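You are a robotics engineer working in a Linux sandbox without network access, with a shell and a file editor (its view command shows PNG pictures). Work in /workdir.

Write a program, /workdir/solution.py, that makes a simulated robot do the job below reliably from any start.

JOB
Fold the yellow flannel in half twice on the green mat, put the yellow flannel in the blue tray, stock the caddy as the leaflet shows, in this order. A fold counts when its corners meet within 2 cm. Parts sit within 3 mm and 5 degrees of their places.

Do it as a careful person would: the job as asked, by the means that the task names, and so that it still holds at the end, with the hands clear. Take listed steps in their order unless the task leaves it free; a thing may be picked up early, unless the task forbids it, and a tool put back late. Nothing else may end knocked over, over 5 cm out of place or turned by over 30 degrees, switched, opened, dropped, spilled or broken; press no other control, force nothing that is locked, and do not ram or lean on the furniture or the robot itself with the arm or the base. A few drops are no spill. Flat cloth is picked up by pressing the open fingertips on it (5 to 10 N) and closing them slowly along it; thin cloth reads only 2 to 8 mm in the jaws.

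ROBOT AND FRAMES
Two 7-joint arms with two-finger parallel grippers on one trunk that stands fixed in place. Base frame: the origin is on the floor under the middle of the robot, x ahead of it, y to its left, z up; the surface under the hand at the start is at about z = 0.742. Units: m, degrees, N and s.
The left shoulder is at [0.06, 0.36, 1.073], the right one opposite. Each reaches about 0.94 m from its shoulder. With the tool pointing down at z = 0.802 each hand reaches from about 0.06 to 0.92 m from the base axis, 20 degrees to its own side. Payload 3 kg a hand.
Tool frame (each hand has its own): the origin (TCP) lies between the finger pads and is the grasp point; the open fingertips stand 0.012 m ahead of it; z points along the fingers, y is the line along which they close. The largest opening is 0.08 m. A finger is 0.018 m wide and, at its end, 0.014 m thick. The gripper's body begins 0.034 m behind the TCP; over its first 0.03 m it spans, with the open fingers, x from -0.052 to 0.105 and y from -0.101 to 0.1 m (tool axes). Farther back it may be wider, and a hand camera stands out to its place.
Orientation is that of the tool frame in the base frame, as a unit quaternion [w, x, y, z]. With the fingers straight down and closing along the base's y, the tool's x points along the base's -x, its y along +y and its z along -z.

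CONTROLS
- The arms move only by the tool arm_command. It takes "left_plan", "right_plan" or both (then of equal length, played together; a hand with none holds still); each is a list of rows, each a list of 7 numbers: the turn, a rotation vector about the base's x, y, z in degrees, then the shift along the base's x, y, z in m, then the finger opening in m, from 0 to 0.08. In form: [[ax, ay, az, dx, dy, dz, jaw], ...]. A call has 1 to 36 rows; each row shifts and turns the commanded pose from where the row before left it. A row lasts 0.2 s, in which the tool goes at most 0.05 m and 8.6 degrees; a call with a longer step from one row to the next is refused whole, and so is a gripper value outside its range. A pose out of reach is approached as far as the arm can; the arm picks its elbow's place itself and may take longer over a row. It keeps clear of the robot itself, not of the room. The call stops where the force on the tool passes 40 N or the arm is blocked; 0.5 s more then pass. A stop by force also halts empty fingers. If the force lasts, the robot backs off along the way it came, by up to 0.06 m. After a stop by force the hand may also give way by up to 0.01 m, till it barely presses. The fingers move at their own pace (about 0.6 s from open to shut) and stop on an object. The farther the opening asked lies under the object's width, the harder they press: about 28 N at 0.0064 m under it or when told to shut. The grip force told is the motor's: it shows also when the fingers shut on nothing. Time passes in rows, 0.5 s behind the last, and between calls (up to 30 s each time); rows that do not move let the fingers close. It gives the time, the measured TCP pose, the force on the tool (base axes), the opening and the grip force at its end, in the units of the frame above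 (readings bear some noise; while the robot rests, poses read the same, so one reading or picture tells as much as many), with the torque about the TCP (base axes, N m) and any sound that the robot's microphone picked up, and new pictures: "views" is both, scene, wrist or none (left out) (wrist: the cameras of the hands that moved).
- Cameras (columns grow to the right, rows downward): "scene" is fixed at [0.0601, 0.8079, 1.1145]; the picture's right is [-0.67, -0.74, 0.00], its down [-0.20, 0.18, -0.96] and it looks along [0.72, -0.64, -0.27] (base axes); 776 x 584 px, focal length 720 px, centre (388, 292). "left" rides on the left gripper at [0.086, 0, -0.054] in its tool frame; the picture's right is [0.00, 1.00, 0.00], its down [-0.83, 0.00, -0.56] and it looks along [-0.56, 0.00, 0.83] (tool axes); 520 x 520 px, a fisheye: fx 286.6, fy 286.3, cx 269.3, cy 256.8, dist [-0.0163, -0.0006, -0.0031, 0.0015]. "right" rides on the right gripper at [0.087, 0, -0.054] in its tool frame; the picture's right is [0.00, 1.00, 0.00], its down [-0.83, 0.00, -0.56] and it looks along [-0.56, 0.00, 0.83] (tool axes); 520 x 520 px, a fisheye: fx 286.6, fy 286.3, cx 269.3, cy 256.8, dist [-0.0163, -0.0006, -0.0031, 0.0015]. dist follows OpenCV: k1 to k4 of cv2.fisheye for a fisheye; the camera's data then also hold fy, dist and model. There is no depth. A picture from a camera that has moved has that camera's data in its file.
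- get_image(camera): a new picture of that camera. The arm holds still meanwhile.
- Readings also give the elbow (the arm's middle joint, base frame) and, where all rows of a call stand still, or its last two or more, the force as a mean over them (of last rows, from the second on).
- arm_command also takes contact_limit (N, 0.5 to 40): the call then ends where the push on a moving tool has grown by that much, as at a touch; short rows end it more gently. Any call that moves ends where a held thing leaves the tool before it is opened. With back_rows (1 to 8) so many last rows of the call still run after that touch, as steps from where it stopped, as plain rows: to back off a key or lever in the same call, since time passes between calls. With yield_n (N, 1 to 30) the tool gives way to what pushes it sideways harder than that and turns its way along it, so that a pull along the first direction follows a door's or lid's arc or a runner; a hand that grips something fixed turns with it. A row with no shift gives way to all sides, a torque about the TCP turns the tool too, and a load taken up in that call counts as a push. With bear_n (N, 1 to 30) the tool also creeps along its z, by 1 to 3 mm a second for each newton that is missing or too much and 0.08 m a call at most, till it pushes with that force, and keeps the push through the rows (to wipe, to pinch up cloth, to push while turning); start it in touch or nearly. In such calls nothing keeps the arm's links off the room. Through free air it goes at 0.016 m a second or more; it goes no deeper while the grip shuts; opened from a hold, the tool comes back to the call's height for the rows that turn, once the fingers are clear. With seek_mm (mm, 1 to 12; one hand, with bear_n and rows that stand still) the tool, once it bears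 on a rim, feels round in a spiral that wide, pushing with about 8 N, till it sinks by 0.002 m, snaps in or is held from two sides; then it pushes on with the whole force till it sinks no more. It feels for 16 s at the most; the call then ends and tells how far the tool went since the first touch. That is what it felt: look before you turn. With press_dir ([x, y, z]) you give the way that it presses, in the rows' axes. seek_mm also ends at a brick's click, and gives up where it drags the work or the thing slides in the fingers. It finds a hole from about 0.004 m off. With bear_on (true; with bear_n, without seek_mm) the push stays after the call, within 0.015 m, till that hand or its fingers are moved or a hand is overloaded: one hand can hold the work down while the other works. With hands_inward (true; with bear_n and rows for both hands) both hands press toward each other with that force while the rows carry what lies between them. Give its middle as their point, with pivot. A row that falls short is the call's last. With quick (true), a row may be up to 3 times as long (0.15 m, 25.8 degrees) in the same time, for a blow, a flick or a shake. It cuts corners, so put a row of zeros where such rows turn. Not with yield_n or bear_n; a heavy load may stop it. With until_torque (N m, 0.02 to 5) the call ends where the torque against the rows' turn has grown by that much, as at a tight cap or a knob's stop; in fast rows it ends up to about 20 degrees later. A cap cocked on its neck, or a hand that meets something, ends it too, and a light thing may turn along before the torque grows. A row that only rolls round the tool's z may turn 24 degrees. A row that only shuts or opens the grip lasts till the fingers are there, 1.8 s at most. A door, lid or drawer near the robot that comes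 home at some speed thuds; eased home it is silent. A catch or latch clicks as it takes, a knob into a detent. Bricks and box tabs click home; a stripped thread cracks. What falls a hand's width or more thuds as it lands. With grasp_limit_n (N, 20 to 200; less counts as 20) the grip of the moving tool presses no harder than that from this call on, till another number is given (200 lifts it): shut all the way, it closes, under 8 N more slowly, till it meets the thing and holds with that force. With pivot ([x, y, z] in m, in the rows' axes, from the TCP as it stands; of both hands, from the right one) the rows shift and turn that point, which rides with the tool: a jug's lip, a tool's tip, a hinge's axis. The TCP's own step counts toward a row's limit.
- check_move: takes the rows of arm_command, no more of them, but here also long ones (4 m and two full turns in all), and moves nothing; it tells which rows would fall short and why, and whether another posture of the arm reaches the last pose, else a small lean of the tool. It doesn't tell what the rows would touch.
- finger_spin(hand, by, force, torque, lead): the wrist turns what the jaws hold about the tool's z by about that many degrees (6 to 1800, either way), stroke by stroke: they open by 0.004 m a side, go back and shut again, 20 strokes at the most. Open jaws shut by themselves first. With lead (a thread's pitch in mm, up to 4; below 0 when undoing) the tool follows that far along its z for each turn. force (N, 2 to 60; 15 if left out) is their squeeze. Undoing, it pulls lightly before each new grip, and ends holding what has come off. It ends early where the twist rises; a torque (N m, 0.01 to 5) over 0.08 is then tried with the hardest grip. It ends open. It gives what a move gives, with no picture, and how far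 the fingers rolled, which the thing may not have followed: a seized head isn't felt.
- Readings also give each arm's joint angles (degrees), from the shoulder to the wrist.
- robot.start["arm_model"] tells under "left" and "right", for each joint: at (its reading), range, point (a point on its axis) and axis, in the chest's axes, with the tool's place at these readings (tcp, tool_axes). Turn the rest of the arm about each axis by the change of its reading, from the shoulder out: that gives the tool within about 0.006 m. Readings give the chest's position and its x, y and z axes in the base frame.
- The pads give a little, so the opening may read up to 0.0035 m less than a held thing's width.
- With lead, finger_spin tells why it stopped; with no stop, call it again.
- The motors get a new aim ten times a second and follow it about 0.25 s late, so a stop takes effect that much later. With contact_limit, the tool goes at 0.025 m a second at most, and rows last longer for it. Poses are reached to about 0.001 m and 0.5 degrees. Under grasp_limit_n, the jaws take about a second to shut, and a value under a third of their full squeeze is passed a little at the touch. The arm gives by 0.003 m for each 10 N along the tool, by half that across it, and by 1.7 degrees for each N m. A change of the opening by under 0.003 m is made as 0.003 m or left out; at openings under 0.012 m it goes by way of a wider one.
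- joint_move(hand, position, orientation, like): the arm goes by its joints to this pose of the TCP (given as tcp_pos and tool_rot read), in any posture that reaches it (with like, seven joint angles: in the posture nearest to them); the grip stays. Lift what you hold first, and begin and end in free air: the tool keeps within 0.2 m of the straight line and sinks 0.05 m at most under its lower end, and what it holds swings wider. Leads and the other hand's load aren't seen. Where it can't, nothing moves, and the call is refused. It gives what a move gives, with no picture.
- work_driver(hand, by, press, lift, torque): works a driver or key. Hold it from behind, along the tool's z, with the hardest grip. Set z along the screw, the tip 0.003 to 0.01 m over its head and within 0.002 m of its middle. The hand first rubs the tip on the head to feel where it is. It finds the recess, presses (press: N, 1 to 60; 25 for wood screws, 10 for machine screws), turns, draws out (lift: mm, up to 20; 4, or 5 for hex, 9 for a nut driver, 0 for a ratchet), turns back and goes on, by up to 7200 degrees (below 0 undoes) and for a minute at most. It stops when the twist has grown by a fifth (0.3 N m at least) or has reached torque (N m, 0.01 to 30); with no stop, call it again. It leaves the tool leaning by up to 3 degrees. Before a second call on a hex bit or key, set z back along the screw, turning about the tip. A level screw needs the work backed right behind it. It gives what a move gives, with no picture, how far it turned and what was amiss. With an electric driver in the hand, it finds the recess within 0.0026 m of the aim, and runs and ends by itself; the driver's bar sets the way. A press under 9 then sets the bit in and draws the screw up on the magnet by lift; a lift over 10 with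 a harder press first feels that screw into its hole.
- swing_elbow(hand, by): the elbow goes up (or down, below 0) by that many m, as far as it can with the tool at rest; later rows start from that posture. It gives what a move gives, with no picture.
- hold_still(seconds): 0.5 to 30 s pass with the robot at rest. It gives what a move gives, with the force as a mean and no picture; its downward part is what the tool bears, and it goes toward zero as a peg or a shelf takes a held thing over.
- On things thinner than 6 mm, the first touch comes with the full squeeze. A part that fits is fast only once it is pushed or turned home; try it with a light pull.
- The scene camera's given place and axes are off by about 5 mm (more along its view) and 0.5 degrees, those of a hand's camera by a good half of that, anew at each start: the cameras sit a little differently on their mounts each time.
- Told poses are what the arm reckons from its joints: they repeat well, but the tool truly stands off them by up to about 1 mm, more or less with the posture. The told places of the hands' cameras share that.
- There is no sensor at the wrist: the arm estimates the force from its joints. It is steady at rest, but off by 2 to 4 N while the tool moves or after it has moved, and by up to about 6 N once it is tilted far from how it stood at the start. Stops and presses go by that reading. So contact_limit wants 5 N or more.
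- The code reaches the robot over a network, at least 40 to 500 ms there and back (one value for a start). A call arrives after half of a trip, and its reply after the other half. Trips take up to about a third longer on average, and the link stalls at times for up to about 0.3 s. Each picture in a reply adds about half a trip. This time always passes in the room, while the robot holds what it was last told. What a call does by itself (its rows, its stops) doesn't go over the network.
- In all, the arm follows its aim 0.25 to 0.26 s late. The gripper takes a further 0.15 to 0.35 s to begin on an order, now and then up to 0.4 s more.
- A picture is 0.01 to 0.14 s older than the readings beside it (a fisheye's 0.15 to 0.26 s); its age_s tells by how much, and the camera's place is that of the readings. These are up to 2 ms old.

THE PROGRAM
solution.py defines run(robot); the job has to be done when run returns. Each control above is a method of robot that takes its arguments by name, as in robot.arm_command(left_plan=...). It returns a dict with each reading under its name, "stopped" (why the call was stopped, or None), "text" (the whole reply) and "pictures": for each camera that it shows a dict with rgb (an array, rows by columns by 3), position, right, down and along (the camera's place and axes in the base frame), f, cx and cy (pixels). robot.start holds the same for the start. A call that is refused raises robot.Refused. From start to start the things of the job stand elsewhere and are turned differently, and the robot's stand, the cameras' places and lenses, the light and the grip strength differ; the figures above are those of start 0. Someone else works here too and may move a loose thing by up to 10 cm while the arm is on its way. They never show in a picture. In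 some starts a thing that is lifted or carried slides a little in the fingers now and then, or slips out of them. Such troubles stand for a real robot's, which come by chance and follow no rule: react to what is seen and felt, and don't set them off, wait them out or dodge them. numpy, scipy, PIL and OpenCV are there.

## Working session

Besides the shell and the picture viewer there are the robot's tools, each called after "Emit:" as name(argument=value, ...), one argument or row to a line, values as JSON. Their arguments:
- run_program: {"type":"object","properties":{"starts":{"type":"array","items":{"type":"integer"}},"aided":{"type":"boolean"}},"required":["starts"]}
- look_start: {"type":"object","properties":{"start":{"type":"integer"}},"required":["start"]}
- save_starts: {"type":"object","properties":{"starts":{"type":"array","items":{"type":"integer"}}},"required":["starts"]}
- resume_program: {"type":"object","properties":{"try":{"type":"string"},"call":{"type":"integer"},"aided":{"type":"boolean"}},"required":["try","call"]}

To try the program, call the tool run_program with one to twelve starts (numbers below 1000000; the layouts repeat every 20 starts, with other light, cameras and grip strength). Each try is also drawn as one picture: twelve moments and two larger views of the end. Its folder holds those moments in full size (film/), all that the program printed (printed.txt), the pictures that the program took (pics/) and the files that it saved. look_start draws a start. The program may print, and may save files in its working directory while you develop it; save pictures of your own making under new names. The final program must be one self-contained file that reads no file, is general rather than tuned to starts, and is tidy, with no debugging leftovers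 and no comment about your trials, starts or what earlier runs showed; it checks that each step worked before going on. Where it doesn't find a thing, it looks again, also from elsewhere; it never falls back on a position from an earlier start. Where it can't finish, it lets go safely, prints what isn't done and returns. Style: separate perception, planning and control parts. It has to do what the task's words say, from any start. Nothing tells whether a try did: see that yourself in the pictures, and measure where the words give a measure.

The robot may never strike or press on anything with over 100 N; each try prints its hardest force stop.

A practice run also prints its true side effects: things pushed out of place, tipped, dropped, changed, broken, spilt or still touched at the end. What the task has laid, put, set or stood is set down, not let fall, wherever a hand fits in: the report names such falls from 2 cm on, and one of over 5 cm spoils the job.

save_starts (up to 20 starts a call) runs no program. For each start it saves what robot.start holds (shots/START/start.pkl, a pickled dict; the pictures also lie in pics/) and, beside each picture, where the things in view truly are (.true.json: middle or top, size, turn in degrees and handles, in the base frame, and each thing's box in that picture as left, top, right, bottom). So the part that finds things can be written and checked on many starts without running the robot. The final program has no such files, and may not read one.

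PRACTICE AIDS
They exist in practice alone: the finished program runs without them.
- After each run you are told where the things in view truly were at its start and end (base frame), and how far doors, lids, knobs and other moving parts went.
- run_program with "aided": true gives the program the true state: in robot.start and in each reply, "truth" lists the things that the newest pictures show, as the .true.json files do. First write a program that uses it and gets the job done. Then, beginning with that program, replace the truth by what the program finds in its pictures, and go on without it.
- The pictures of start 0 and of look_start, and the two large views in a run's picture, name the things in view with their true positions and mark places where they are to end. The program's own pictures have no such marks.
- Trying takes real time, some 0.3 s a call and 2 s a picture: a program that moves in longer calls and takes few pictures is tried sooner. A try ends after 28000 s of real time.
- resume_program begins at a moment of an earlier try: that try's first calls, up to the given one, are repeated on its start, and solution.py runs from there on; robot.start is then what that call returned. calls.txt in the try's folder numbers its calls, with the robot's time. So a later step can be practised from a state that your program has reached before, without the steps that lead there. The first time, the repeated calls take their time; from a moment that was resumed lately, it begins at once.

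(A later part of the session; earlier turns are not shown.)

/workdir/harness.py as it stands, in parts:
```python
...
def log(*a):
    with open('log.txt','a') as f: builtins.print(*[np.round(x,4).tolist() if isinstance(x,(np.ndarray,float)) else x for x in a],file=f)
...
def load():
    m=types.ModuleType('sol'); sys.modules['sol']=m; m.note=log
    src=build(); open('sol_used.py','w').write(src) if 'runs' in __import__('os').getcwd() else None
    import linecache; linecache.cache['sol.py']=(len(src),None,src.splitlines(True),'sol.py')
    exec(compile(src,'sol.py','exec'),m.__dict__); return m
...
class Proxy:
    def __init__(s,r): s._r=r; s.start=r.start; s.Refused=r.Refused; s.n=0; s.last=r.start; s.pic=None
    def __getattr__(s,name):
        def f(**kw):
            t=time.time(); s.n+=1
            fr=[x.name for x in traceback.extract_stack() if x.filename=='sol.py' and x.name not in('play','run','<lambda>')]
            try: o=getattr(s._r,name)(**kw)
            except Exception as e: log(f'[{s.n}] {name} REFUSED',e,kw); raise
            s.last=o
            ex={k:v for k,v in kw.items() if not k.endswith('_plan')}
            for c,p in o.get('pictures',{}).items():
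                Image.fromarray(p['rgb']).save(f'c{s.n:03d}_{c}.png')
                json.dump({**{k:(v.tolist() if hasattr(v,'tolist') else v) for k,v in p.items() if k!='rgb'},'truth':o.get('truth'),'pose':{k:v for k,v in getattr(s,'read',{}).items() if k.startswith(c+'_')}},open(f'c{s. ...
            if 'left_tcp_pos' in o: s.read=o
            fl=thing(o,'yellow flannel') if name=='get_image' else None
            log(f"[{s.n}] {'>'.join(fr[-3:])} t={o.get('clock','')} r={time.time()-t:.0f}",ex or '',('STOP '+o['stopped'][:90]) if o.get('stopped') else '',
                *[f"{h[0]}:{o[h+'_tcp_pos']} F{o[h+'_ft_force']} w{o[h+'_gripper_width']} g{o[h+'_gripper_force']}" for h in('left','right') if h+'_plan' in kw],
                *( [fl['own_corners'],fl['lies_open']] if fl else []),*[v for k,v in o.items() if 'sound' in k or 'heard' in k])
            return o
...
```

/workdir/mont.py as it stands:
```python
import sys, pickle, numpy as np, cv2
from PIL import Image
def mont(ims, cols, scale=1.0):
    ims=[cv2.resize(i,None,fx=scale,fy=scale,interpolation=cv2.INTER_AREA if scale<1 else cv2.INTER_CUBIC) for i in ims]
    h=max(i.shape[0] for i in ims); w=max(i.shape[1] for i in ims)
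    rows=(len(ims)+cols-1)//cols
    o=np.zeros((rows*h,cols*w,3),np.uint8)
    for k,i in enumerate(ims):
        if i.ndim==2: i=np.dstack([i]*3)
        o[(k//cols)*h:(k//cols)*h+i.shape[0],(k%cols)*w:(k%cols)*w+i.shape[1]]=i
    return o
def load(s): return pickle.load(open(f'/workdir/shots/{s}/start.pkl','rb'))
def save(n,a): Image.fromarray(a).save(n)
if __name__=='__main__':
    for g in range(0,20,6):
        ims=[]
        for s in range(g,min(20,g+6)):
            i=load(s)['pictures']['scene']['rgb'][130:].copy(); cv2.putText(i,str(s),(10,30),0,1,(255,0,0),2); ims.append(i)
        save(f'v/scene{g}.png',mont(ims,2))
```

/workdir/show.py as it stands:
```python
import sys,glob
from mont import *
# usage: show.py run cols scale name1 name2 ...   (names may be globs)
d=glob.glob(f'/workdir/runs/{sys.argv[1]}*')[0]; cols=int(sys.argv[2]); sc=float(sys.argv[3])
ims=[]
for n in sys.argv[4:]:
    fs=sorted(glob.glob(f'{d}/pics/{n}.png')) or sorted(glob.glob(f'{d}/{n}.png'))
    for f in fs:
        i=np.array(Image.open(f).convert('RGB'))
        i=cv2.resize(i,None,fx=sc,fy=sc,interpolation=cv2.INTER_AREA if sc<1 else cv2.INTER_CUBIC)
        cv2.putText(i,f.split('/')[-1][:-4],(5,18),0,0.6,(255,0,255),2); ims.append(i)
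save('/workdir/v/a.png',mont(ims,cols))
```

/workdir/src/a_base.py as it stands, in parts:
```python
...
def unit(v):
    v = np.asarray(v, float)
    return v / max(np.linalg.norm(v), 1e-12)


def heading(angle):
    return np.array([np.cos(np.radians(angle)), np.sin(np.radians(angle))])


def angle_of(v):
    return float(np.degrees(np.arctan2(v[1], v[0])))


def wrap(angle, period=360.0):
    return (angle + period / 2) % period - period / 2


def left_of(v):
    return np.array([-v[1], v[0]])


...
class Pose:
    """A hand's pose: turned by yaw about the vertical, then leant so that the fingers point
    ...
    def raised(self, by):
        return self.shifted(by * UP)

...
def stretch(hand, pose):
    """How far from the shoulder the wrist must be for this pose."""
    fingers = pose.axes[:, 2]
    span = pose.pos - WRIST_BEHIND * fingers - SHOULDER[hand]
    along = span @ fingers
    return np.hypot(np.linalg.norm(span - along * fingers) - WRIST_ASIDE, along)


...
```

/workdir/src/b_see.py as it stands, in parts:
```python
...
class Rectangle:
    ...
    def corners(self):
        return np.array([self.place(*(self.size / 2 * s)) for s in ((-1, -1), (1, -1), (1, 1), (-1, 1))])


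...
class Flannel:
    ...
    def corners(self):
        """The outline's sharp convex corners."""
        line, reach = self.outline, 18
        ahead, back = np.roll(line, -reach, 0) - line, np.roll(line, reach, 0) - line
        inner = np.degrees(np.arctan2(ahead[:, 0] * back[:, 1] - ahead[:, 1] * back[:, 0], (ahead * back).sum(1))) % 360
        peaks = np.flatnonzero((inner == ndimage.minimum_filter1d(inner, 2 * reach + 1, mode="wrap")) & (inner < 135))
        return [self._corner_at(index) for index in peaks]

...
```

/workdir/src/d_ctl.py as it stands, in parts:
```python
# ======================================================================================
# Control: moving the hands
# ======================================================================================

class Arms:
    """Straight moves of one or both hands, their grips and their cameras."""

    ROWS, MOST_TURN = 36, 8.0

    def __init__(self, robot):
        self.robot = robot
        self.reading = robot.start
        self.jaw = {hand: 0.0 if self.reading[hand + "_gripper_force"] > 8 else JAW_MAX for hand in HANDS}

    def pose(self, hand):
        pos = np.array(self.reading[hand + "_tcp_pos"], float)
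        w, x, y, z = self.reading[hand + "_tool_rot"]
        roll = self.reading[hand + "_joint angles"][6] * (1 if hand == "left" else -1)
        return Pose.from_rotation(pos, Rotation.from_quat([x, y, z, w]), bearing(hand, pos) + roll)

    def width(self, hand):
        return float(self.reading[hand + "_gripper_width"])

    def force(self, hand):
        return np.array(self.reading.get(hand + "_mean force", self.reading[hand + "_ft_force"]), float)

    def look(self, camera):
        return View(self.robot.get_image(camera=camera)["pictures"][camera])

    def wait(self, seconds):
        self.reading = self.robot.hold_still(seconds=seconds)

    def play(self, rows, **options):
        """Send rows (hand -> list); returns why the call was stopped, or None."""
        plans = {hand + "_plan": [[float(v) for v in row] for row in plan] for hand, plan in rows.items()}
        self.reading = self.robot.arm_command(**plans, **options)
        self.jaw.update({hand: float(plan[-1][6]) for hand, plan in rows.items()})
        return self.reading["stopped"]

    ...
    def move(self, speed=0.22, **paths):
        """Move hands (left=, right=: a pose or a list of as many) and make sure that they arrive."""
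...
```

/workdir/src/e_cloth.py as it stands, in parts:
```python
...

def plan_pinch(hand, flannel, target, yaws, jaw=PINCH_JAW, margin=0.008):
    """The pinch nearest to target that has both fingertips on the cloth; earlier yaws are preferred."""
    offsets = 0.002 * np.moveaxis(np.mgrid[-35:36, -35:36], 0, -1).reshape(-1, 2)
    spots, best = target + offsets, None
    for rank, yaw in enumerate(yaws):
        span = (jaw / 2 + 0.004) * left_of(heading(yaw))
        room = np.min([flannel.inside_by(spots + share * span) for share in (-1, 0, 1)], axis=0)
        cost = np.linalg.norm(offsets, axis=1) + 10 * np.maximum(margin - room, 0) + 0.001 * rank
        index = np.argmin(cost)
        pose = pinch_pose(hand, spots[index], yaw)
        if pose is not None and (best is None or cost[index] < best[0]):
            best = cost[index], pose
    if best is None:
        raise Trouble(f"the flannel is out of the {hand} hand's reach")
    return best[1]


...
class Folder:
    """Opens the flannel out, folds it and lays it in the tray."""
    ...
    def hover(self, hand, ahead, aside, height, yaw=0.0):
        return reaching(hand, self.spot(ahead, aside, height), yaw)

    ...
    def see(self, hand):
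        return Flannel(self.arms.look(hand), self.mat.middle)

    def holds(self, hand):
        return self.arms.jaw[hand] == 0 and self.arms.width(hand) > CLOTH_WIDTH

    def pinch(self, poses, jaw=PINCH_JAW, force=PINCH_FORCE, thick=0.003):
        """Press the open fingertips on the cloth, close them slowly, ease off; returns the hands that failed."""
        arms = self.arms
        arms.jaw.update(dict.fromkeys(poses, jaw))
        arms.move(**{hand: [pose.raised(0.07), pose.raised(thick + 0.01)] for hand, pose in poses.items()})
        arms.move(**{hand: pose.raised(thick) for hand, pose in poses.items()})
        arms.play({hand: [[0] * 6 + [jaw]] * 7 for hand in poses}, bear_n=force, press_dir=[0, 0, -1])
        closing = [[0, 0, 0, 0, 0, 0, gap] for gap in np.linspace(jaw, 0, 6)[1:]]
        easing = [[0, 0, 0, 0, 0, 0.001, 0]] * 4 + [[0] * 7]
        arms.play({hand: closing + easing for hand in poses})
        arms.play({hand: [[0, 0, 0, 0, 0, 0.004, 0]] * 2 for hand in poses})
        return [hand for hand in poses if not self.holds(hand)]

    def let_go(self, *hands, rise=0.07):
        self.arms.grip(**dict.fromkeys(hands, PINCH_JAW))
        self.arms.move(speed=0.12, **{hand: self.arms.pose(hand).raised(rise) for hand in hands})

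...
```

Emit:
resume_program(
  try="009_start1",
  call=17,
  aided=true,
)

```text
start 1: the program ran to its end; ended at 45 s after 1 calls; force stops 0; side effects: pk cloth is still touched; picture: runs/010_start1/film.png
truly, at the start (base frame, m): yellow flannel middle [0.737, -0.068, 0.761], its own corners [[0.763, 0.04, 0.743], [0.795, -0.071, 0.743], [0.637, -0.129, 0.745], [0.743, -0.106, 0.778]], 22% lying open; green mat top [0.758, -0.07, 0.742], turned -90.0 degrees; tray top [0.728, -0.41, 0.744], turned -90.0 degrees; polishing caddy middle [0.856, 0.32, 0.756], turned -123.0 degrees; polish bottle middle [0.579, 0.296, 0.783], turned -93.0 degrees; large felt bob middle [0.609, 0.374, 0.771], turned 51.0 degrees; small felt bob middle [0.713, 0.341, 0.773], turned -143.0 degrees; compound bar middle [0.681, 0.428, 0.767], turned -44.0 degrees; compound bar middle [0.585, 0.437, 0.767], turned -4.0 degrees; compound bar middle [0.612, 0.193, 0.767], turned -172.0 degrees; blue tray middle [0.728, -0.41, 0.755], turned -90.0 degrees
truly, at the end (base frame, m): yellow flannel middle [0.709, -0.257, 0.776], its own corners [[0.687, -0.062, 0.743], [0.691, -0.21, 0.744], [0.668, -0.394, 0.825], [0.692, -0.252, 0.744]], 30% lying open; green mat top [0.758, -0.07, 0.742], turned -90.0 degrees; tray top [0.728, -0.41, 0.744], turned -90.0 degrees; polishing caddy middle [0.856, 0.32, 0.756], turned -123.0 degrees; polish bottle middle [0.579, 0.296, 0.783], turned -93.0 degrees; large felt bob middle [0.609, 0.374, 0.771], turned 51.0 degrees; small felt bob middle [0.713, 0.341, 0.773], turned -143.0 degrees; compound bar middle [0.681, 0.428, 0.767], turned -44.0 degrees; compound bar middle [0.585, 0.437, 0.767], turned -4.0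 degrees; compound bar middle [0.612, 0.193, 0.767], turned -172.0 degrees; blue tray middle [0.728, -0.41, 0.755], turned -90.0 degrees
EXC AttributeError("'function' object has no attribute 'items'") at call 1
```

```bash
cd /workdir; sed -i 's/s.last=r.start; s.pic=None/s.last=r.start; s.read=r.start; s.pic=None/' harness.py; python3 - <<'E'
import re
s=open('/workdir/harness.py').read()
s=s.replace("""            if 'left_tcp_pos' in o: s.read=o
""","")
s=s.replace("            s.last=o\n","            s.last=o\n            if 'left_tcp_pos' in o: s.read=o\n")
open('/workdir/harness.py','w').write(s)
E
```

```text
(no output)
```

Emit:
resume_program(
  try="009_start1",
  call=17,
)

```text
start 1: the program ran to its end; ended at 60 s after 6 calls; force stops 0; side effects: pk cloth is still touched; picture: runs/011_start1/film.png
truly, at the start (base frame, m): yellow flannel middle [0.737, -0.068, 0.761], its own corners [[0.763, 0.04, 0.743], [0.795, -0.071, 0.743], [0.637, -0.129, 0.745], [0.743, -0.106, 0.778]], 22% lying open; green mat top [0.758, -0.07, 0.742], turned -90.0 degrees; tray top [0.728, -0.41, 0.744], turned -90.0 degrees; polishing caddy middle [0.856, 0.32, 0.756], turned -123.0 degrees; polish bottle middle [0.579, 0.296, 0.783], turned -93.0 degrees; large felt bob middle [0.609, 0.374, 0.771], turned 51.0 degrees; small felt bob middle [0.713, 0.341, 0.773], turned -143.0 degrees; compound bar middle [0.681, 0.428, 0.767], turned -44.0 degrees; compound bar middle [0.585, 0.437, 0.767], turned -4.0 degrees; compound bar middle [0.612, 0.193, 0.767], turned -172.0 degrees; blue tray middle [0.728, -0.41, 0.755], turned -90.0 degrees
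truly, at the end (base frame, m): yellow flannel middle [0.708, -0.256, 0.776], its own corners [[0.688, -0.061, 0.743], [0.691, -0.21, 0.744], [0.668, -0.394, 0.825], [0.692, -0.252, 0.744]], 30% lying open; green mat top [0.758, -0.07, 0.742], turned -90.0 degrees; tray top [0.728, -0.41, 0.744], turned -90.0 degrees; polishing caddy middle [0.856, 0.32, 0.756], turned -123.0 degrees; polish bottle middle [0.579, 0.296, 0.783], turned -93.0 degrees; large felt bob middle [0.609, 0.374, 0.771], turned 51.0 degrees; small felt bob middle [0.713, 0.341, 0.773], turned -143.0 degrees; compound bar middle [0.681, 0.428, 0.767], turned -44.0 degrees; compound bar middle [0.585, 0.437, 0.767], turned -4.0 degrees; compound bar middle [0.612, 0.193, 0.767], turned -172.0 degrees; blue tray middle [0.728, -0.41, 0.755], turned -90.0 degrees
clock: 60.0
left_tcp_pos: [0.6832, -0.0918, 0.7618]
left_tool_rot: [-0.001, 0.131, 0.991, 0.0]
left_ft_force: [0.7, -0.6, -2.0]
left_torque: [0.18, 0.06, -0.07]
left_gripper_width: 0.0
left_gripper_force: 16.4
left_joint angles: [28.7, 66.7, 12.1, 59.6, -13.5, 55.0, 26.3]
left_elbow: [0.3337, 0.19, 1.1241]
right_tcp_pos: [0.6845, -0.4088, 0.8617]
right_tool_rot: [-0.003, -0.199, 0.98, -0.001]
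right_ft_force: [0.7, -0.9, 1.9]
right_torque: [0.15, 0.04, -0.04]
right_gripper_width: 0.0026
right_gripper_force: 31.3
right_joint angles: [-8.1, 29.5, 3.8, 110.0, -3.1, 40.8, -25.4]
right_elbow: [0.2861, -0.387, 1.3069]
left joints allow a turn about the tool's z of: [250.0, -100.0]
chest position: [0.0001, 0.0, 1.0731]
chest axes: [[1.0, 0.0, 0.0], [0.0, 1.0, 0.0], [0.0, 0.0, 1.0]]
```

```bash
cd /workdir; cat runs/011_start1/log.txt | cut -c1-200; python3 - <<'E'
from mont import *
import glob
ims=[np.array(Image.open(f))[200:420,140:400] for f in sorted(glob.glob('runs/011_start1/c0*_left.png'))]
save('v/a.png',mont(ims,3,2.2))
E
```

```text
   T [0.11, -0.19, -0.07] [0.001, 0.131, 0.991, 0.001] None
[1]  t=44.9 r=15 {'bear_n': 9, 'press_dir': [0, 0, -1], 'views': 'wrist'}  l:[0.6841, -0.0928, 0.7563] F[-1.7, 2.7, 8.6] w0.0292 g0.0
   T [-0.02, 0.21, -0.2] [0.003, 0.131, 0.991, -0.002] [-1.93, 2.4, 6.88]
[2]  t=47.5 r=14 {'views': 'wrist'}  l:[0.6845, -0.0939, 0.7564] F[-0.6, 0.6, 8.0] w0.02 g1.2
   T [-0.09, 0.13, -0.22] [0.002, 0.132, 0.991, -0.005] [-0.51, 1.4, 8.62]
[3]  t=49.4 r=12 {'views': 'wrist'}  l:[0.6842, -0.0954, 0.7566] F[0.3, -4.0, 8.9] w0.0129 g1.9
   T [0.2, 0.22, 0.05] [-0.001, 0.131, 0.991, -0.004] [0.82, -3.53, 8.65]
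[4]  t=51.5 r=11 {'views': 'wrist'}  l:[0.6842, -0.0956, 0.7566] F[0.5, -4.2, 9.0] w0.0063 g2.2
   T [0.18, 0.22, 0.09] [0.0, 0.131, 0.991, -0.003] [0.37, -3.98, 8.97]
[5]  t=57.9 r=30 {'views': 'wrist'}  l:[0.6843, -0.0956, 0.7565] F[0.5, -4.1, 8.3] w0.0 g16.5
   T [0.22, 0.17, 0.04] [0.001, 0.131, 0.991, -0.003] [0.49, -4.14, 8.37]
[6]  t=60.0 r=11 {'views': 'wrist'}  l:[0.6832, -0.0918, 0.7618] F[0.7, -0.6, -2.0] w0.0 g16.4
   T [0.18, 0.06, -0.07] [-0.001, 0.131, 0.991, 0.0] None
```

View /workdir/v/a.png

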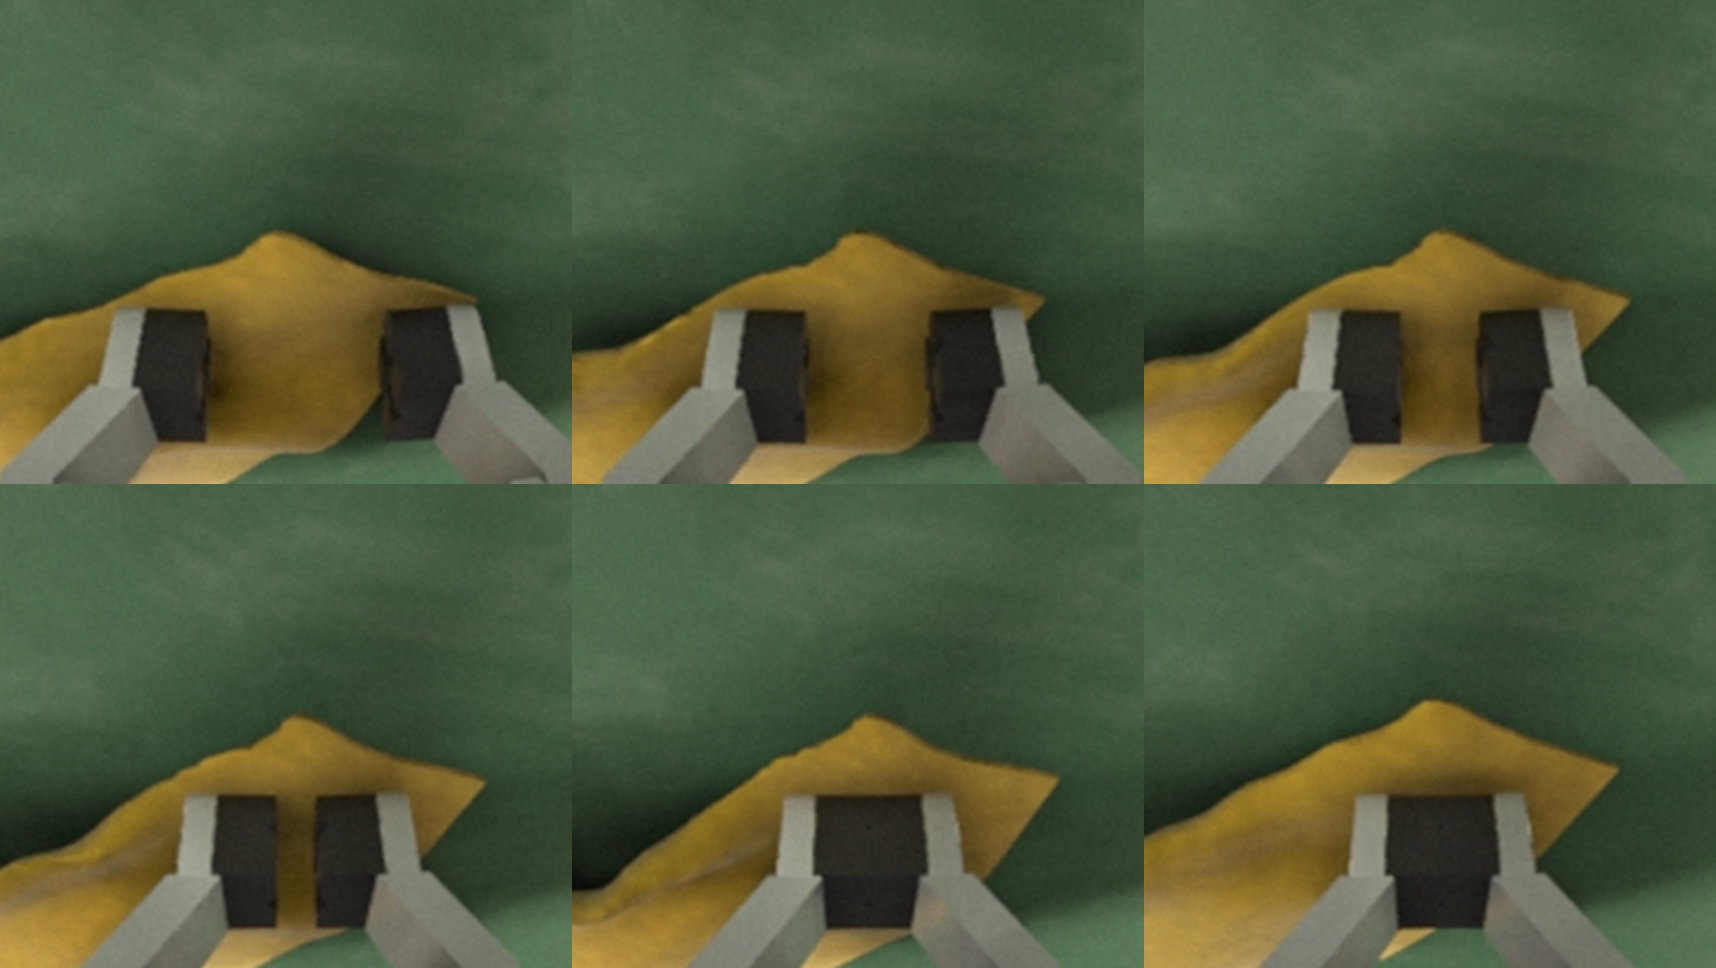

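```bash
cd /workdir; tail -3 runs/009_start16/calls.txt; cat > solution.py <<'E'
import sys; sys.path.insert(0,'/workdir')
import harness, numpy as np
from harness import log
def test(m,A,h,spot,yaw,jaw,roll,F,n=8):
    P=m.Pose(m.at(spot,0.7565),yaw,roll*m.left_of(m.heading(yaw)))
    A.jaw[h]=jaw
    A.move(**{h:[P.raised(0.012),P.raised(0.003)]})
    T0=np.array(A.reading[h+'_torque']); r0=A.pose(h).lean@m.left_of(m.heading(yaw))
    A.play({h:[[0]*6+[jaw]]*6},bear_n=F,press_dir=[0,0,-1])
    T1=np.array(A.reading[h+'_torque']); r1=A.pose(h).lean@m.left_of(m.heading(yaw)); z=A.pose(h).pos[2]; Fz=A.force(h)[2]
    rows=[[0,0,0,0.0001*(-1)**k,0,0,g] for k,g in enumerate(np.linspace(jaw,0,n+1)[1:])]+[[0,0,0,0,0,0.001,0]]*4
    st=A.play({h:rows})
    if st: A.play({h:[[0,0,0,0,0,0.0005,0]]*4})
    A.play({h:[[0,0,0,0,0,0.004,0]]*2})
    w=A.width(h)
    log('RES',f'jaw {jaw} roll {roll} F {F}: {"OK  " if w>0.0008 else "FAIL"} w={w} z={z:.4f} Fz={Fz:.1f} roll {r0:.2f}->{r1:.2f} T {T0[:2]@m.heading(yaw):.2f}->{T1[:2]@m.heading(yaw):.2f}',bool(st))
    if w>0.0008:
        A.move(**{h:P.raised(-0.0005)})
        A.play({h:[[0,0,0,0.0001,0,0,jaw+0.004]]*5})
    A.move(**{h:A.pose(h).raised(0.02)})
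def f(m,p):
    A=m.Arms(p); h='right'
    spot=np.array([0.705,-0.17])
    A.move(right=m.Pose(m.at(spot,0.8)))
    for jaw in (0.024,0.036,0.05,0.065):
        for roll in (0,1,2,-1,3.5):
            test(m,A,h,spot,0,jaw,roll,9)
        A.look(h)
def run(robot): harness.run(robot,f)
E
```

```text
57 115.3 s arm_command
58 118.3 s arm_command
59 118.4 s get_image
```

Emit:
resume_program(
  try="009_start16",
  call=58,
)

```text
start 16: the program ran to its end; ended at 418 s after 136 calls; force stops 0; side effects: none; picture: runs/012_start16/film.png
truly, at the start (base frame, m): yellow flannel middle [0.71, -0.179, 0.763], its own corners [[0.667, -0.08, 0.743], [0.755, -0.17, 0.743], [0.656, -0.277, 0.743], [0.766, -0.172, 0.773]], 20% lying open; green mat top [0.758, -0.12, 0.742], turned -90.0 degrees; tray top [0.728, -0.46, 0.744], turned -90.0 degrees; polishing caddy middle [0.844, 0.282, 0.756], turned -105.0 degrees; polish bottle middle [0.718, 0.316, 0.783], turned -35.0 degrees; large felt bob middle [0.679, 0.244, 0.771], turned -51.0 degrees; small felt bob middle [0.682, 0.125, 0.773], turned 137.0 degrees; compound bar middle [0.593, 0.26, 0.767], turned -9.0 degrees; compound bar middle [0.585, 0.2, 0.767], turned 28.0 degrees; compound bar middle [0.796, 0.129, 0.767], turned -141.0 degrees; blue tray middle [0.728, -0.46, 0.755], turned -90.0 degrees
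truly, at the end (base frame, m): yellow flannel middle [0.763, -0.149, 0.749], its own corners [[0.8, -0.012, 0.745], [0.82, -0.264, 0.749], [0.627, -0.23, 0.744], [0.638, -0.042, 0.743]], 59% lying open; green mat top [0.758, -0.12, 0.742], turned -90.0 degrees; tray top [0.728, -0.46, 0.744], turned -90.0 degrees; polishing caddy middle [0.844, 0.282, 0.756], turned -105.0 degrees; polish bottle middle [0.718, 0.316, 0.783], turned -35.0 degrees; large felt bob middle [0.679, 0.244, 0.771], turned -51.0 degrees; small felt bob middle [0.682, 0.125, 0.773], turned 137.0 degrees; compound bar middle [0.593, 0.26, 0.767], turned -9.0 degrees; compound bar middle [0.585, 0.2, 0.767], turned 28.0 degrees; compound bar middle [0.796, 0.129, 0.767], turned -141.0 degrees; blue tray middle [0.728, -0.46, 0.755], turned -90.0 degrees
```

```bash
cd /workdir; grep RES runs/012_start16/log.txt; python3 - <<'E'
from mont import *
import glob
ims=[np.array(Image.open(f))[150:450,100:440] for f in sorted(glob.glob('runs/012_start16/c*_right.png'))]
save('v/a.png',mont(ims,4,1.2))
E
```

```text
RES jaw 0.024 roll 0 F 9: FAIL w=0.0 z=0.7565 Fz=7.2 roll 0.11->-0.00 T 0.11->-0.01 False
RES jaw 0.024 roll 1 F 9: FAIL w=0.0 z=0.7564 Fz=7.5 roll 0.69->0.80 T 0.13->-0.08 False
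RES jaw 0.024 roll 2 F 9: FAIL w=0.0 z=0.7568 Fz=7.9 roll 1.72->1.26 T 0.04->-0.24 False
RES jaw 0.024 roll -1 F 9: FAIL w=0.0 z=0.7565 Fz=7.6 roll -0.92->-0.57 T 0.06->0.26 False
RES jaw 0.024 roll 3.5 F 9: FAIL w=0.0 z=0.7575 Fz=8.3 roll 3.44->3.21 T 0.08->-0.18 False
RES jaw 0.036 roll 0 F 9: OK   w=0.0021 z=0.7565 Fz=6.4 roll -0.11->-0.11 T -0.09->0.06 False
RES jaw 0.036 roll 1 F 9: OK   w=0.0023 z=0.7563 Fz=7.6 roll 0.57->0.34 T 0.07->-0.06 False
RES jaw 0.036 roll 2 F 9: OK   w=0.0021 z=0.7571 Fz=6.2 roll 2.18->1.83 T 0.28->-0.09 False
RES jaw 0.036 roll -1 F 9: OK   w=0.0023 z=0.7563 Fz=7.2 roll -0.92->-0.46 T 0.06->0.30 False
RES jaw 0.036 roll 3.5 F 9: OK   w=0.0021 z=0.7581 Fz=7.6 roll 3.55->3.09 T -0.06->-0.39 False
RES jaw 0.05 roll 0 F 9: OK   w=0.0021 z=0.7563 Fz=7.1 roll 0.11->0.11 T 0.07->0.07 False
RES jaw 0.05 roll 1 F 9: OK   w=0.0021 z=0.7566 Fz=7.1 roll 1.03->0.57 T -0.09->-0.22 False
RES jaw 0.05 roll 2 F 9: OK   w=0.0021 z=0.7573 Fz=5.8 roll 1.72->1.60 T 0.11->-0.29 False
RES jaw 0.05 roll -1 F 9: OK   w=0.0021 z=0.7566 Fz=6.9 roll -0.69->-0.34 T -0.13->0.30 False
RES jaw 0.05 roll 3.5 F 9: OK   w=0.0021 z=0.7579 Fz=7.5 roll 3.55->2.86 T -0.11->-0.45 False
RES jaw 0.065 roll 0 F 9: OK   w=0.0023 z=0.7564 Fz=5.9 roll 0.00->-0.11 T 0.00->-0.05 True
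RES jaw 0.065 roll 1 F 9: OK   w=0.0023 z=0.7564 Fz=8.0 roll 1.15->0.46 T -0.02->-0.44 False
RES jaw 0.065 roll 2 F 9: OK   w=0.0023 z=0.7573 Fz=7.6 roll 1.95->1.49 T 0.08->-0.39 False
RES jaw 0.065 roll -1 F 9: OK   w=0.0023 z=0.7566 Fz=7.7 roll -1.15->-0.46 T 0.13->0.49 False
RES jaw 0.065 roll 3.5 F 9: OK   w=0.0021 z=0.7584 Fz=7.2 roll 3.44->2.86 T 0.05->-0.45 False
```

View /workdir/v/a.png

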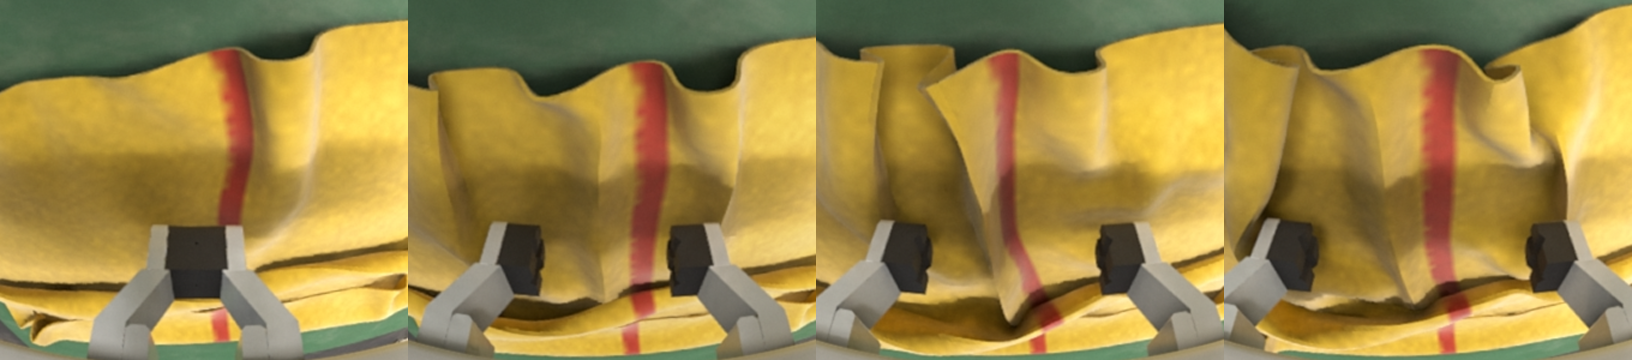

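```bash
cd /workdir; python3 - <<'E'
from mont import *
import glob
ims=[]
for s in (2,4,9,10,16,19):
    for f in sorted(glob.glob(f'runs/009_start{s}/c*_scene.png')):
        i=np.array(Image.open(f))[100:480,330:776].copy(); cv2.putText(i,str(s),(5,25),0,0.8,(255,0,255),2); ims.append(i)
save('v/a.png',mont(ims,3,1.1))
E
```

```text
(no output)
```

View /workdir/v/a.png

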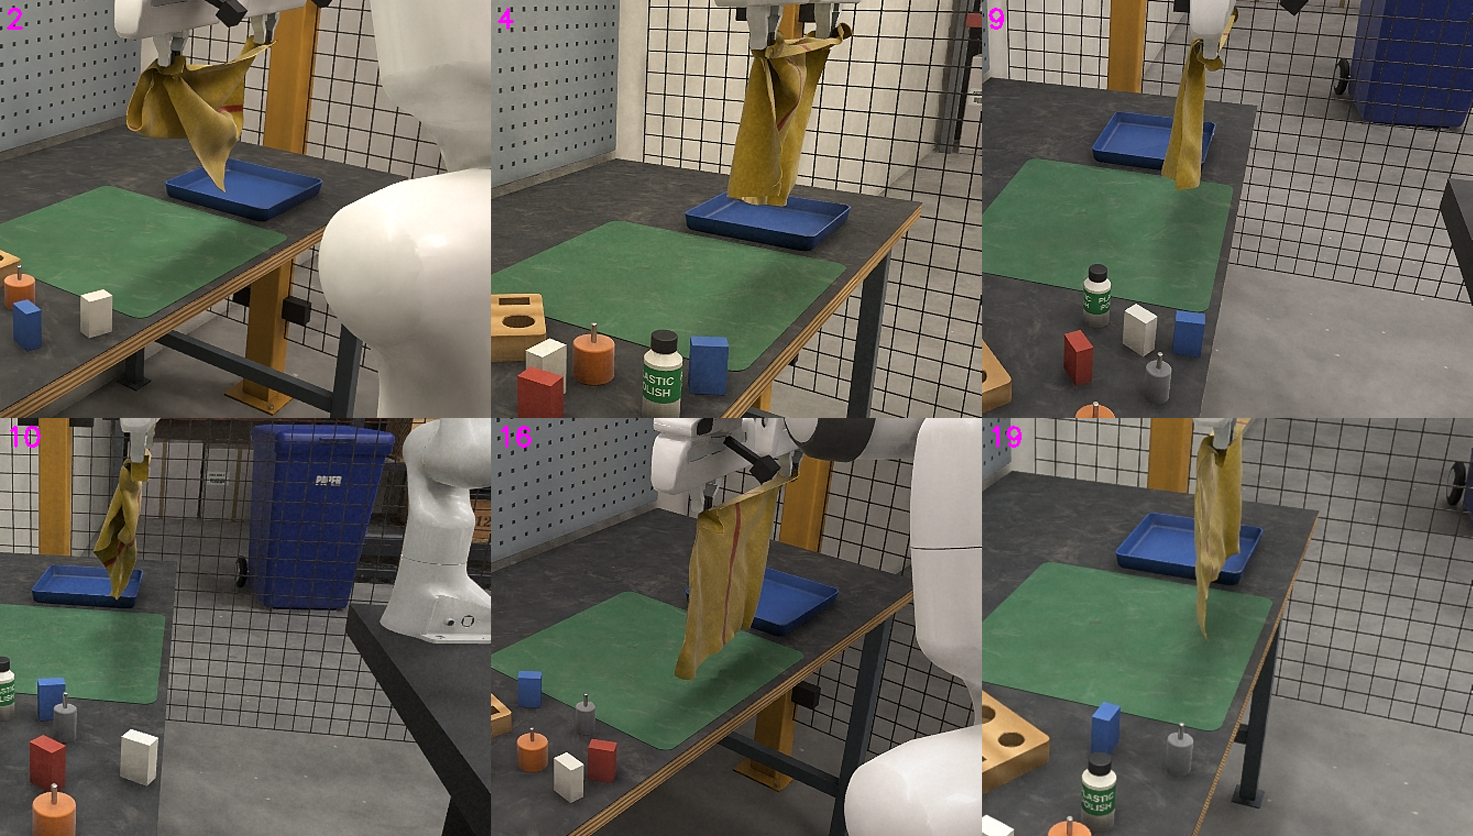

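```bash
cd /workdir; python3 - <<'E'
s=open('src/e_cloth.py').read()
head='''# ======================================================================================
# Planning: grips on the flannel
# ======================================================================================

PINCH_JAW, PINCH_FORCE = 0.042, 9.0
CLOTH_WIDTH = 0.0008        # shut jaws that read more than this hold cloth
EDGE_INSET, SIDE_INSET = 0.011, 0.02    # where the outer fingertip stands from a corner's two edges
DOWN = [0.0, 0.0, -1.0]


@dataclass(frozen=True, eq=False)
class Pinch:
    """Open fingertips set on the cloth at pose; while they close, the hand shifts by drift."""
    pose: Pose
    jaw: float = PINCH_JAW
    drift: np.ndarray = field(default_factory=lambda: np.zeros(2))


def pinch_pose(hand, spot, yaw, layers=1):
    """The pose with both fingertips on the cloth at spot, tipped about their line if reach asks for it."""
    for tilt in range(0, 29, 2):
        sin, cos = np.sin(np.radians(tilt)), np.cos(np.radians(tilt))
        ahead = TIP_AHEAD * sin - (FINGER_HALF_WIDTH - 0.003) * cos * min(tilt / 6, 1)
        height = TIP_AHEAD * cos + (FINGER_HALF_WIDTH - 0.003) * sin
        pose = Pose(at(spot - ahead * heading(yaw), MAT_Z + 0.002 * layers + height), yaw, tilt * heading(yaw))
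        if stretch(hand, pose) < EASY_STRETCH + 0.005:
            return pose
    return None


def edge_pinch(hand, tip, along, inward, jaw=PINCH_JAW):
    """The pinch at a corner that raises a ridge along one of its edges; the inner finger stands still."""
    yaw = (-90 if hand == "left" else 90) + wrap(angle_of(along) - (-90 if hand == "left" else 90))
    pose = pinch_pose(hand, tip + SIDE_INSET * along + (EDGE_INSET + jaw / 2) * inward, yaw)
    return None if pose is None else Pinch(pose, jaw, jaw / 2 * inward)


'''
i=s.index('def plan_pinch'); j=s.index('    def pinch(self'); k=s.index('    def let_go')
new='''    def pinch(self, pinches, force=PINCH_FORCE, thick=0.003):
        """Press the open fingertips on the cloth, close them slowly, ease off; returns the hands that failed."""
        arms = self.arms
        arms.jaw.update({hand: p.jaw for hand, p in pinches.items()})
        arms.move(**{hand: [p.pose.raised(0.07), p.pose.raised(thick + 0.01), p.pose.raised(thick)]
                     for hand, p in pinches.items()})
        self.press(pinches, force, 6)
        self.level(pinches, force)
        for _ in range(3):
            rows = {}
            for hand, p in pinches.items():
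                gap = max(arms.width(hand), 0.0)
                rows[hand] = [[0, 0, 0, *(p.drift * gap / p.jaw / 8), 1e-4, width] for width in np.linspace(gap, 0, 9)[1:]]
            if not arms.play(rows, bear_n=force, press_dir=DOWN):
                break
            arms.jaw.update({hand: max(arms.width(hand), 0.0) for hand in pinches})
            self.press(pinches, force, 4)
        arms.play({hand: [[0, 0, 0, 0, 0, 0.001, 0]] * 4 + [[0, 0, 0, 0, 0, 0.003, 0]] * 3 for hand in pinches})
        return [hand for hand in pinches if not self.holds(hand)]

    def press(self, hands, force, rows):
        self.arms.play({hand: [[0] * 6 + [self.arms.jaw[hand]]] * rows for hand in hands}, bear_n=force, press_dir=DOWN)

    def level(self, pinches, force):
        """Roll the pressing hands until both fingertips bear a share of the load."""
        for _ in range(3):
            turns = {}
            for hand, p in pinches.items():
                axis = at(heading(p.pose.yaw), 0)
                share = self.arms.torque(hand) @ axis / (force * (p.jaw / 2 + 0.007))
                turns[hand] = 1.2 * np.sign(share) * axis * (abs(share) > 0.7)
                note("share", hand, share)
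            if not any(turn.any() for turn in turns.values()):
                return
            self.arms.play({hand: [[*turn / 2, 0, 0, 0, pinches[hand].jaw]] * 2 + [[0] * 6 + [pinches[hand].jaw]] * 3
                            for hand, turn in turns.items()}, bear_n=force, press_dir=DOWN)

    def unpinch(self, pinches, force=5.0):
        """Undo pinches with the fingertips bearing lightly, so that their ridges are smoothed out."""
        self.press(pinches, force, 5)
        self.arms.play({hand: [[0, 0, 0, *(-p.drift / 8), 1e-4, width] for width in np.linspace(0, p.jaw, 9)[1:]]
                        + [[0, 0, 0, 0, 0, 1e-4, p.jaw]] for hand, p in pinches.items()}, bear_n=force, press_dir=DOWN)
        self.arms.move(speed=0.12, **{hand: self.arms.pose(hand).raised(0.06) for hand in pinches})

'''
open('src/e_cloth.py','w').write(head+s[i:j]+new+s[k:])
s=open('src/d_ctl.py').read()
s=s.replace('''    def look(self''','''    def torque(self, hand):
        return np.array(self.reading[hand + "_torque"], float)

    def look(self''')
open('src/d_ctl.py','w').write(s)
E
cat > solution.py <<'E'
import sys; sys.path.insert(0,'/workdir')
import harness, numpy as np
from harness import log
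def f(m,p):
    A=m.Arms(p); mat=m.Rectangle(np.array([0.758,-0.12]),np.array([0.41,0.42]),0); F=m.Folder(A,mat)
    fl=F.see('right')
    cs=sorted(fl.corners(),key=lambda c:c.tip[0])[:2]; L,R=sorted(cs,key=lambda c:-c.tip[1])
    log('corners',L.tip,L.angle,R.tip,R.angle)
    t=m.unit(R.tip-L.tip); n=m.left_of(t)
    P={'left':m.edge_pinch('left',L.tip,t,n),'right':m.edge_pinch('right',R.tip,-t,n)}
    A.move(**{h:q.pose.raised(0.14) for h,q in P.items()})
    log('failed',F.pinch(P))
    A.look('left'); A.look('right')
    def both(a,h,s=0.115): return dict(left=F.hover('left',a,s,h,-90),right=F.hover('right',a,-s,h,90))
    def path(st,s=0.115):
        b=[both(a,h,s) for a,h in st]; return {h:[x[h] for x in b] for h in m.HANDS}
    A.move(speed=0.18,**path([(0.12,0.1),(0.05,0.3)]))
    A.look('scene')
    for k in range(3):
        A.play({'right':[[0]*7]*8,},bear_n=5,press_dir=[0,-1,0])
        log('span',np.linalg.norm(A.pose('left').pos-A.pose('right').pos),A.force('left'),A.force('right'),A.width('left'),A.width('right'))
    A.look('scene')
    s=np.linalg.norm(A.pose('left').pos-A.pose('right').pos)/2-0.004
    A.move(speed=0.13,**path([(0.02,0.29),(0.12,0.18),(0.23,0.11)],s))
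    for h in m.HANDS: F.see(h)
    A.look('scene')
def run(robot): harness.run(robot,f)
E
```

```text
(no output)
```

Emit:
resume_program(
  try="009_start16",
  call=58,
  aided=true,
)

```text
start 16: the program ran to its end; ended at 147 s after 18 calls; force stops 0; side effects: pk cloth is still touched; picture: runs/013_start16/film.png
truly, at the start (base frame, m): yellow flannel middle [0.71, -0.179, 0.763], its own corners [[0.667, -0.08, 0.743], [0.755, -0.17, 0.743], [0.656, -0.277, 0.743], [0.766, -0.172, 0.773]], 20% lying open; green mat top [0.758, -0.12, 0.742], turned -90.0 degrees; tray top [0.728, -0.46, 0.744], turned -90.0 degrees; polishing caddy middle [0.844, 0.282, 0.756], turned -105.0 degrees; polish bottle middle [0.718, 0.316, 0.783], turned -35.0 degrees; large felt bob middle [0.679, 0.244, 0.771], turned -51.0 degrees; small felt bob middle [0.682, 0.125, 0.773], turned 137.0 degrees; compound bar middle [0.593, 0.26, 0.767], turned -9.0 degrees; compound bar middle [0.585, 0.2, 0.767], turned 28.0 degrees; compound bar middle [0.796, 0.129, 0.767], turned -141.0 degrees; blue tray middle [0.728, -0.46, 0.755], turned -90.0 degrees
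truly, at the end (base frame, m): yellow flannel middle [0.708, -0.137, 0.773], its own corners [[0.577, 0.023, 0.744], [0.585, -0.271, 0.743], [0.762, -0.275, 0.805], [0.769, -0.015, 0.807]], 68% lying open; green mat top [0.758, -0.12, 0.742], turned -90.0 degrees; polishing caddy middle [0.844, 0.282, 0.756], turned -105.0 degrees; polish bottle middle [0.718, 0.316, 0.783], turned -35.0 degrees; large felt bob middle [0.679, 0.244, 0.771], turned -51.0 degrees; small felt bob middle [0.682, 0.125, 0.773], turned 137.0 degrees; compound bar middle [0.593, 0.26, 0.767], turned -9.0 degrees; compound bar middle [0.585, 0.2, 0.767], turned 28.0 degrees; compound bar middle [0.796, 0.129, 0.767], turned -141.0 degrees; blue tray middle [0.728, -0.46, 0.755], turned -90.0 degrees; leaflet middle [1.094, 0.291, 0.873], turned -87.0 degrees
```

```bash
cd /workdir; cut -c1-250 runs/013_start16/log.txt | sed -E "s/, 'press_dir.*\]\}/}/"; python3 show.py 013 4 0.7 'c*_left' 'c*_right' 'c*_scene' 'top*'
```

```text
[1] see>look t= r=2 {'camera': 'right'}  [[0.801, -0.011, 0.745], [0.823, -0.268, 0.753], [0.68, -0.304, 0.743], [0.651, -0.031, 0.743]] 0.64
corners [0.6506, -0.0112] 118.4642 [0.686, -0.3234] 99.9531
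[2] move t=122.7 r=6   l:[0.6846, -0.0274, 0.8968] F[0.2, 1.2, 0.9] w0.0798 g0.0 r:[0.7161, -0.2999, 0.8959] F[0.1, 1.6, -0.3] w0.0796 g0.1
[3] pinch>move t=124.3 r=6   l:[0.6854, -0.0278, 0.7587] F[0.5, 0.7, 1.4] w0.0416 g0.1 r:[0.7148, -0.2995, 0.7588] F[1.5, 2.3, 1.1] w0.0416 g0.1
[4] pinch>press t=126.2 r=9 {'bear_n': 9.0}  l:[0.6853, -0.0282, 0.7555] F[-1.0, 1.2, 8.6] w0.0419 g0.0 r:[0.7148, -0.2997, 0.7566] F[-4.0, 1.4, 7.9] w0.0416 g0.0
share left 0.2411
share right -0.0199
[5] pinch t=128.4 r=14 {'bear_n': 9.0}  l:[0.7043, -0.0277, 0.7552] F[-7.1, -0.3, 9.7] w0.0039 g8.2 r:[0.7349, -0.2967, 0.7566] F[-7.7, 1.5, 8.7] w0.0023 g34.1
[6] pinch t=130.5 r=13   l:[0.706, -0.0249, 0.7632] F[0.2, -0.2, -0.3] w0.0026 g4.4 r:[0.7357, -0.2969, 0.7649] F[-0.9, 0.3, 0.1] w0.0023 g33.6
failed []
[7] look t= r=4 {'camera': 'left'}  [[0.801, -0.011, 0.745], [0.823, -0.268, 0.752], [0.701, -0.311, 0.743], [0.669, -0.019, 0.743]] 0.58
[8] look t= r=4 {'camera': 'right'}  [[0.801, -0.011, 0.745], [0.823, -0.268, 0.752], [0.7, -0.311, 0.743], [0.669, -0.019, 0.743]] 0.58
[9] move t=134.3 r=23   l:[0.6023, -0.0306, 1.0419] F[0.4, 0.8, 0.1] w0.0026 g4.0 r:[0.6037, -0.2598, 1.0421] F[-1.3, 0.0, 0.0] w0.0023 g34.0
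[10] look t= r=2 {'camera': 'scene'}  [[0.62, 0.019, 0.782], [0.617, -0.269, 0.792], [0.599, -0.271, 0.989], [0.604, -0.017, 0.995]] 0.13
[11]  t=136.9 r=11 {'bear_n': 5}  r:[0.6036, -0.2686, 1.0421] F[-0.4, 2.8, -0.3] w0.0023 g33.6
span 0.238 [0.56, 0.86, 0.01] [-0.34, 2.0, -0.03] 0.0026 0.0023
[12]  t=139.1 r=7 {'bear_n': 5}  r:[0.6036, -0.2726, 1.0417] F[-1.6, 2.8, 0.1] w0.0023 g33.8
span 0.242 [0.54, 0.84, 0.02] [-0.99, 2.58, -0.25] 0.0026 0.0023
[13]  t=141.3 r=9 {'bear_n': 5}  r:[0.6039, -0.2762, 1.0425] F[-1.1, 2.2, -1.4] w0.0023 g33.0
span 0.2456 [0.53, 0.79, 0.01] [-0.85, 2.46, -0.75] 0.0026 0.0023
[14] look t= r=2 {'camera': 'scene'}  [[0.62, 0.013, 0.781], [0.617, -0.278, 0.792], [0.598, -0.287, 0.99], [0.604, -0.017, 0.995]] 0.13
[15] move t=146.0 r=24   l:[0.7829, -0.026, 0.8516] F[-1.1, -0.1, 1.0] w0.0026 g4.4 r:[0.7824, -0.2641, 0.8517] F[-2.3, 0.7, 0.5] w0.0023 g33.6
[16] see>look t= r=2 {'camera': 'left'}  [[0.577, 0.023, 0.744], [0.585, -0.271, 0.743], [0.762, -0.275, 0.805], [0.769, -0.015, 0.807]] 0.68
[17] see>look t= r=5 {'camera': 'right'}  [[0.577, 0.023, 0.744], [0.585, -0.271, 0.743], [0.762, -0.275, 0.805], [0.769, -0.015, 0.807]] 0.68
[18] look t= r=5 {'camera': 'scene'}  [[0.577, 0.023, 0.744], [0.585, -0.271, 0.743], [0.762, -0.275, 0.805], [0.769, -0.015, 0.807]] 0.68
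```

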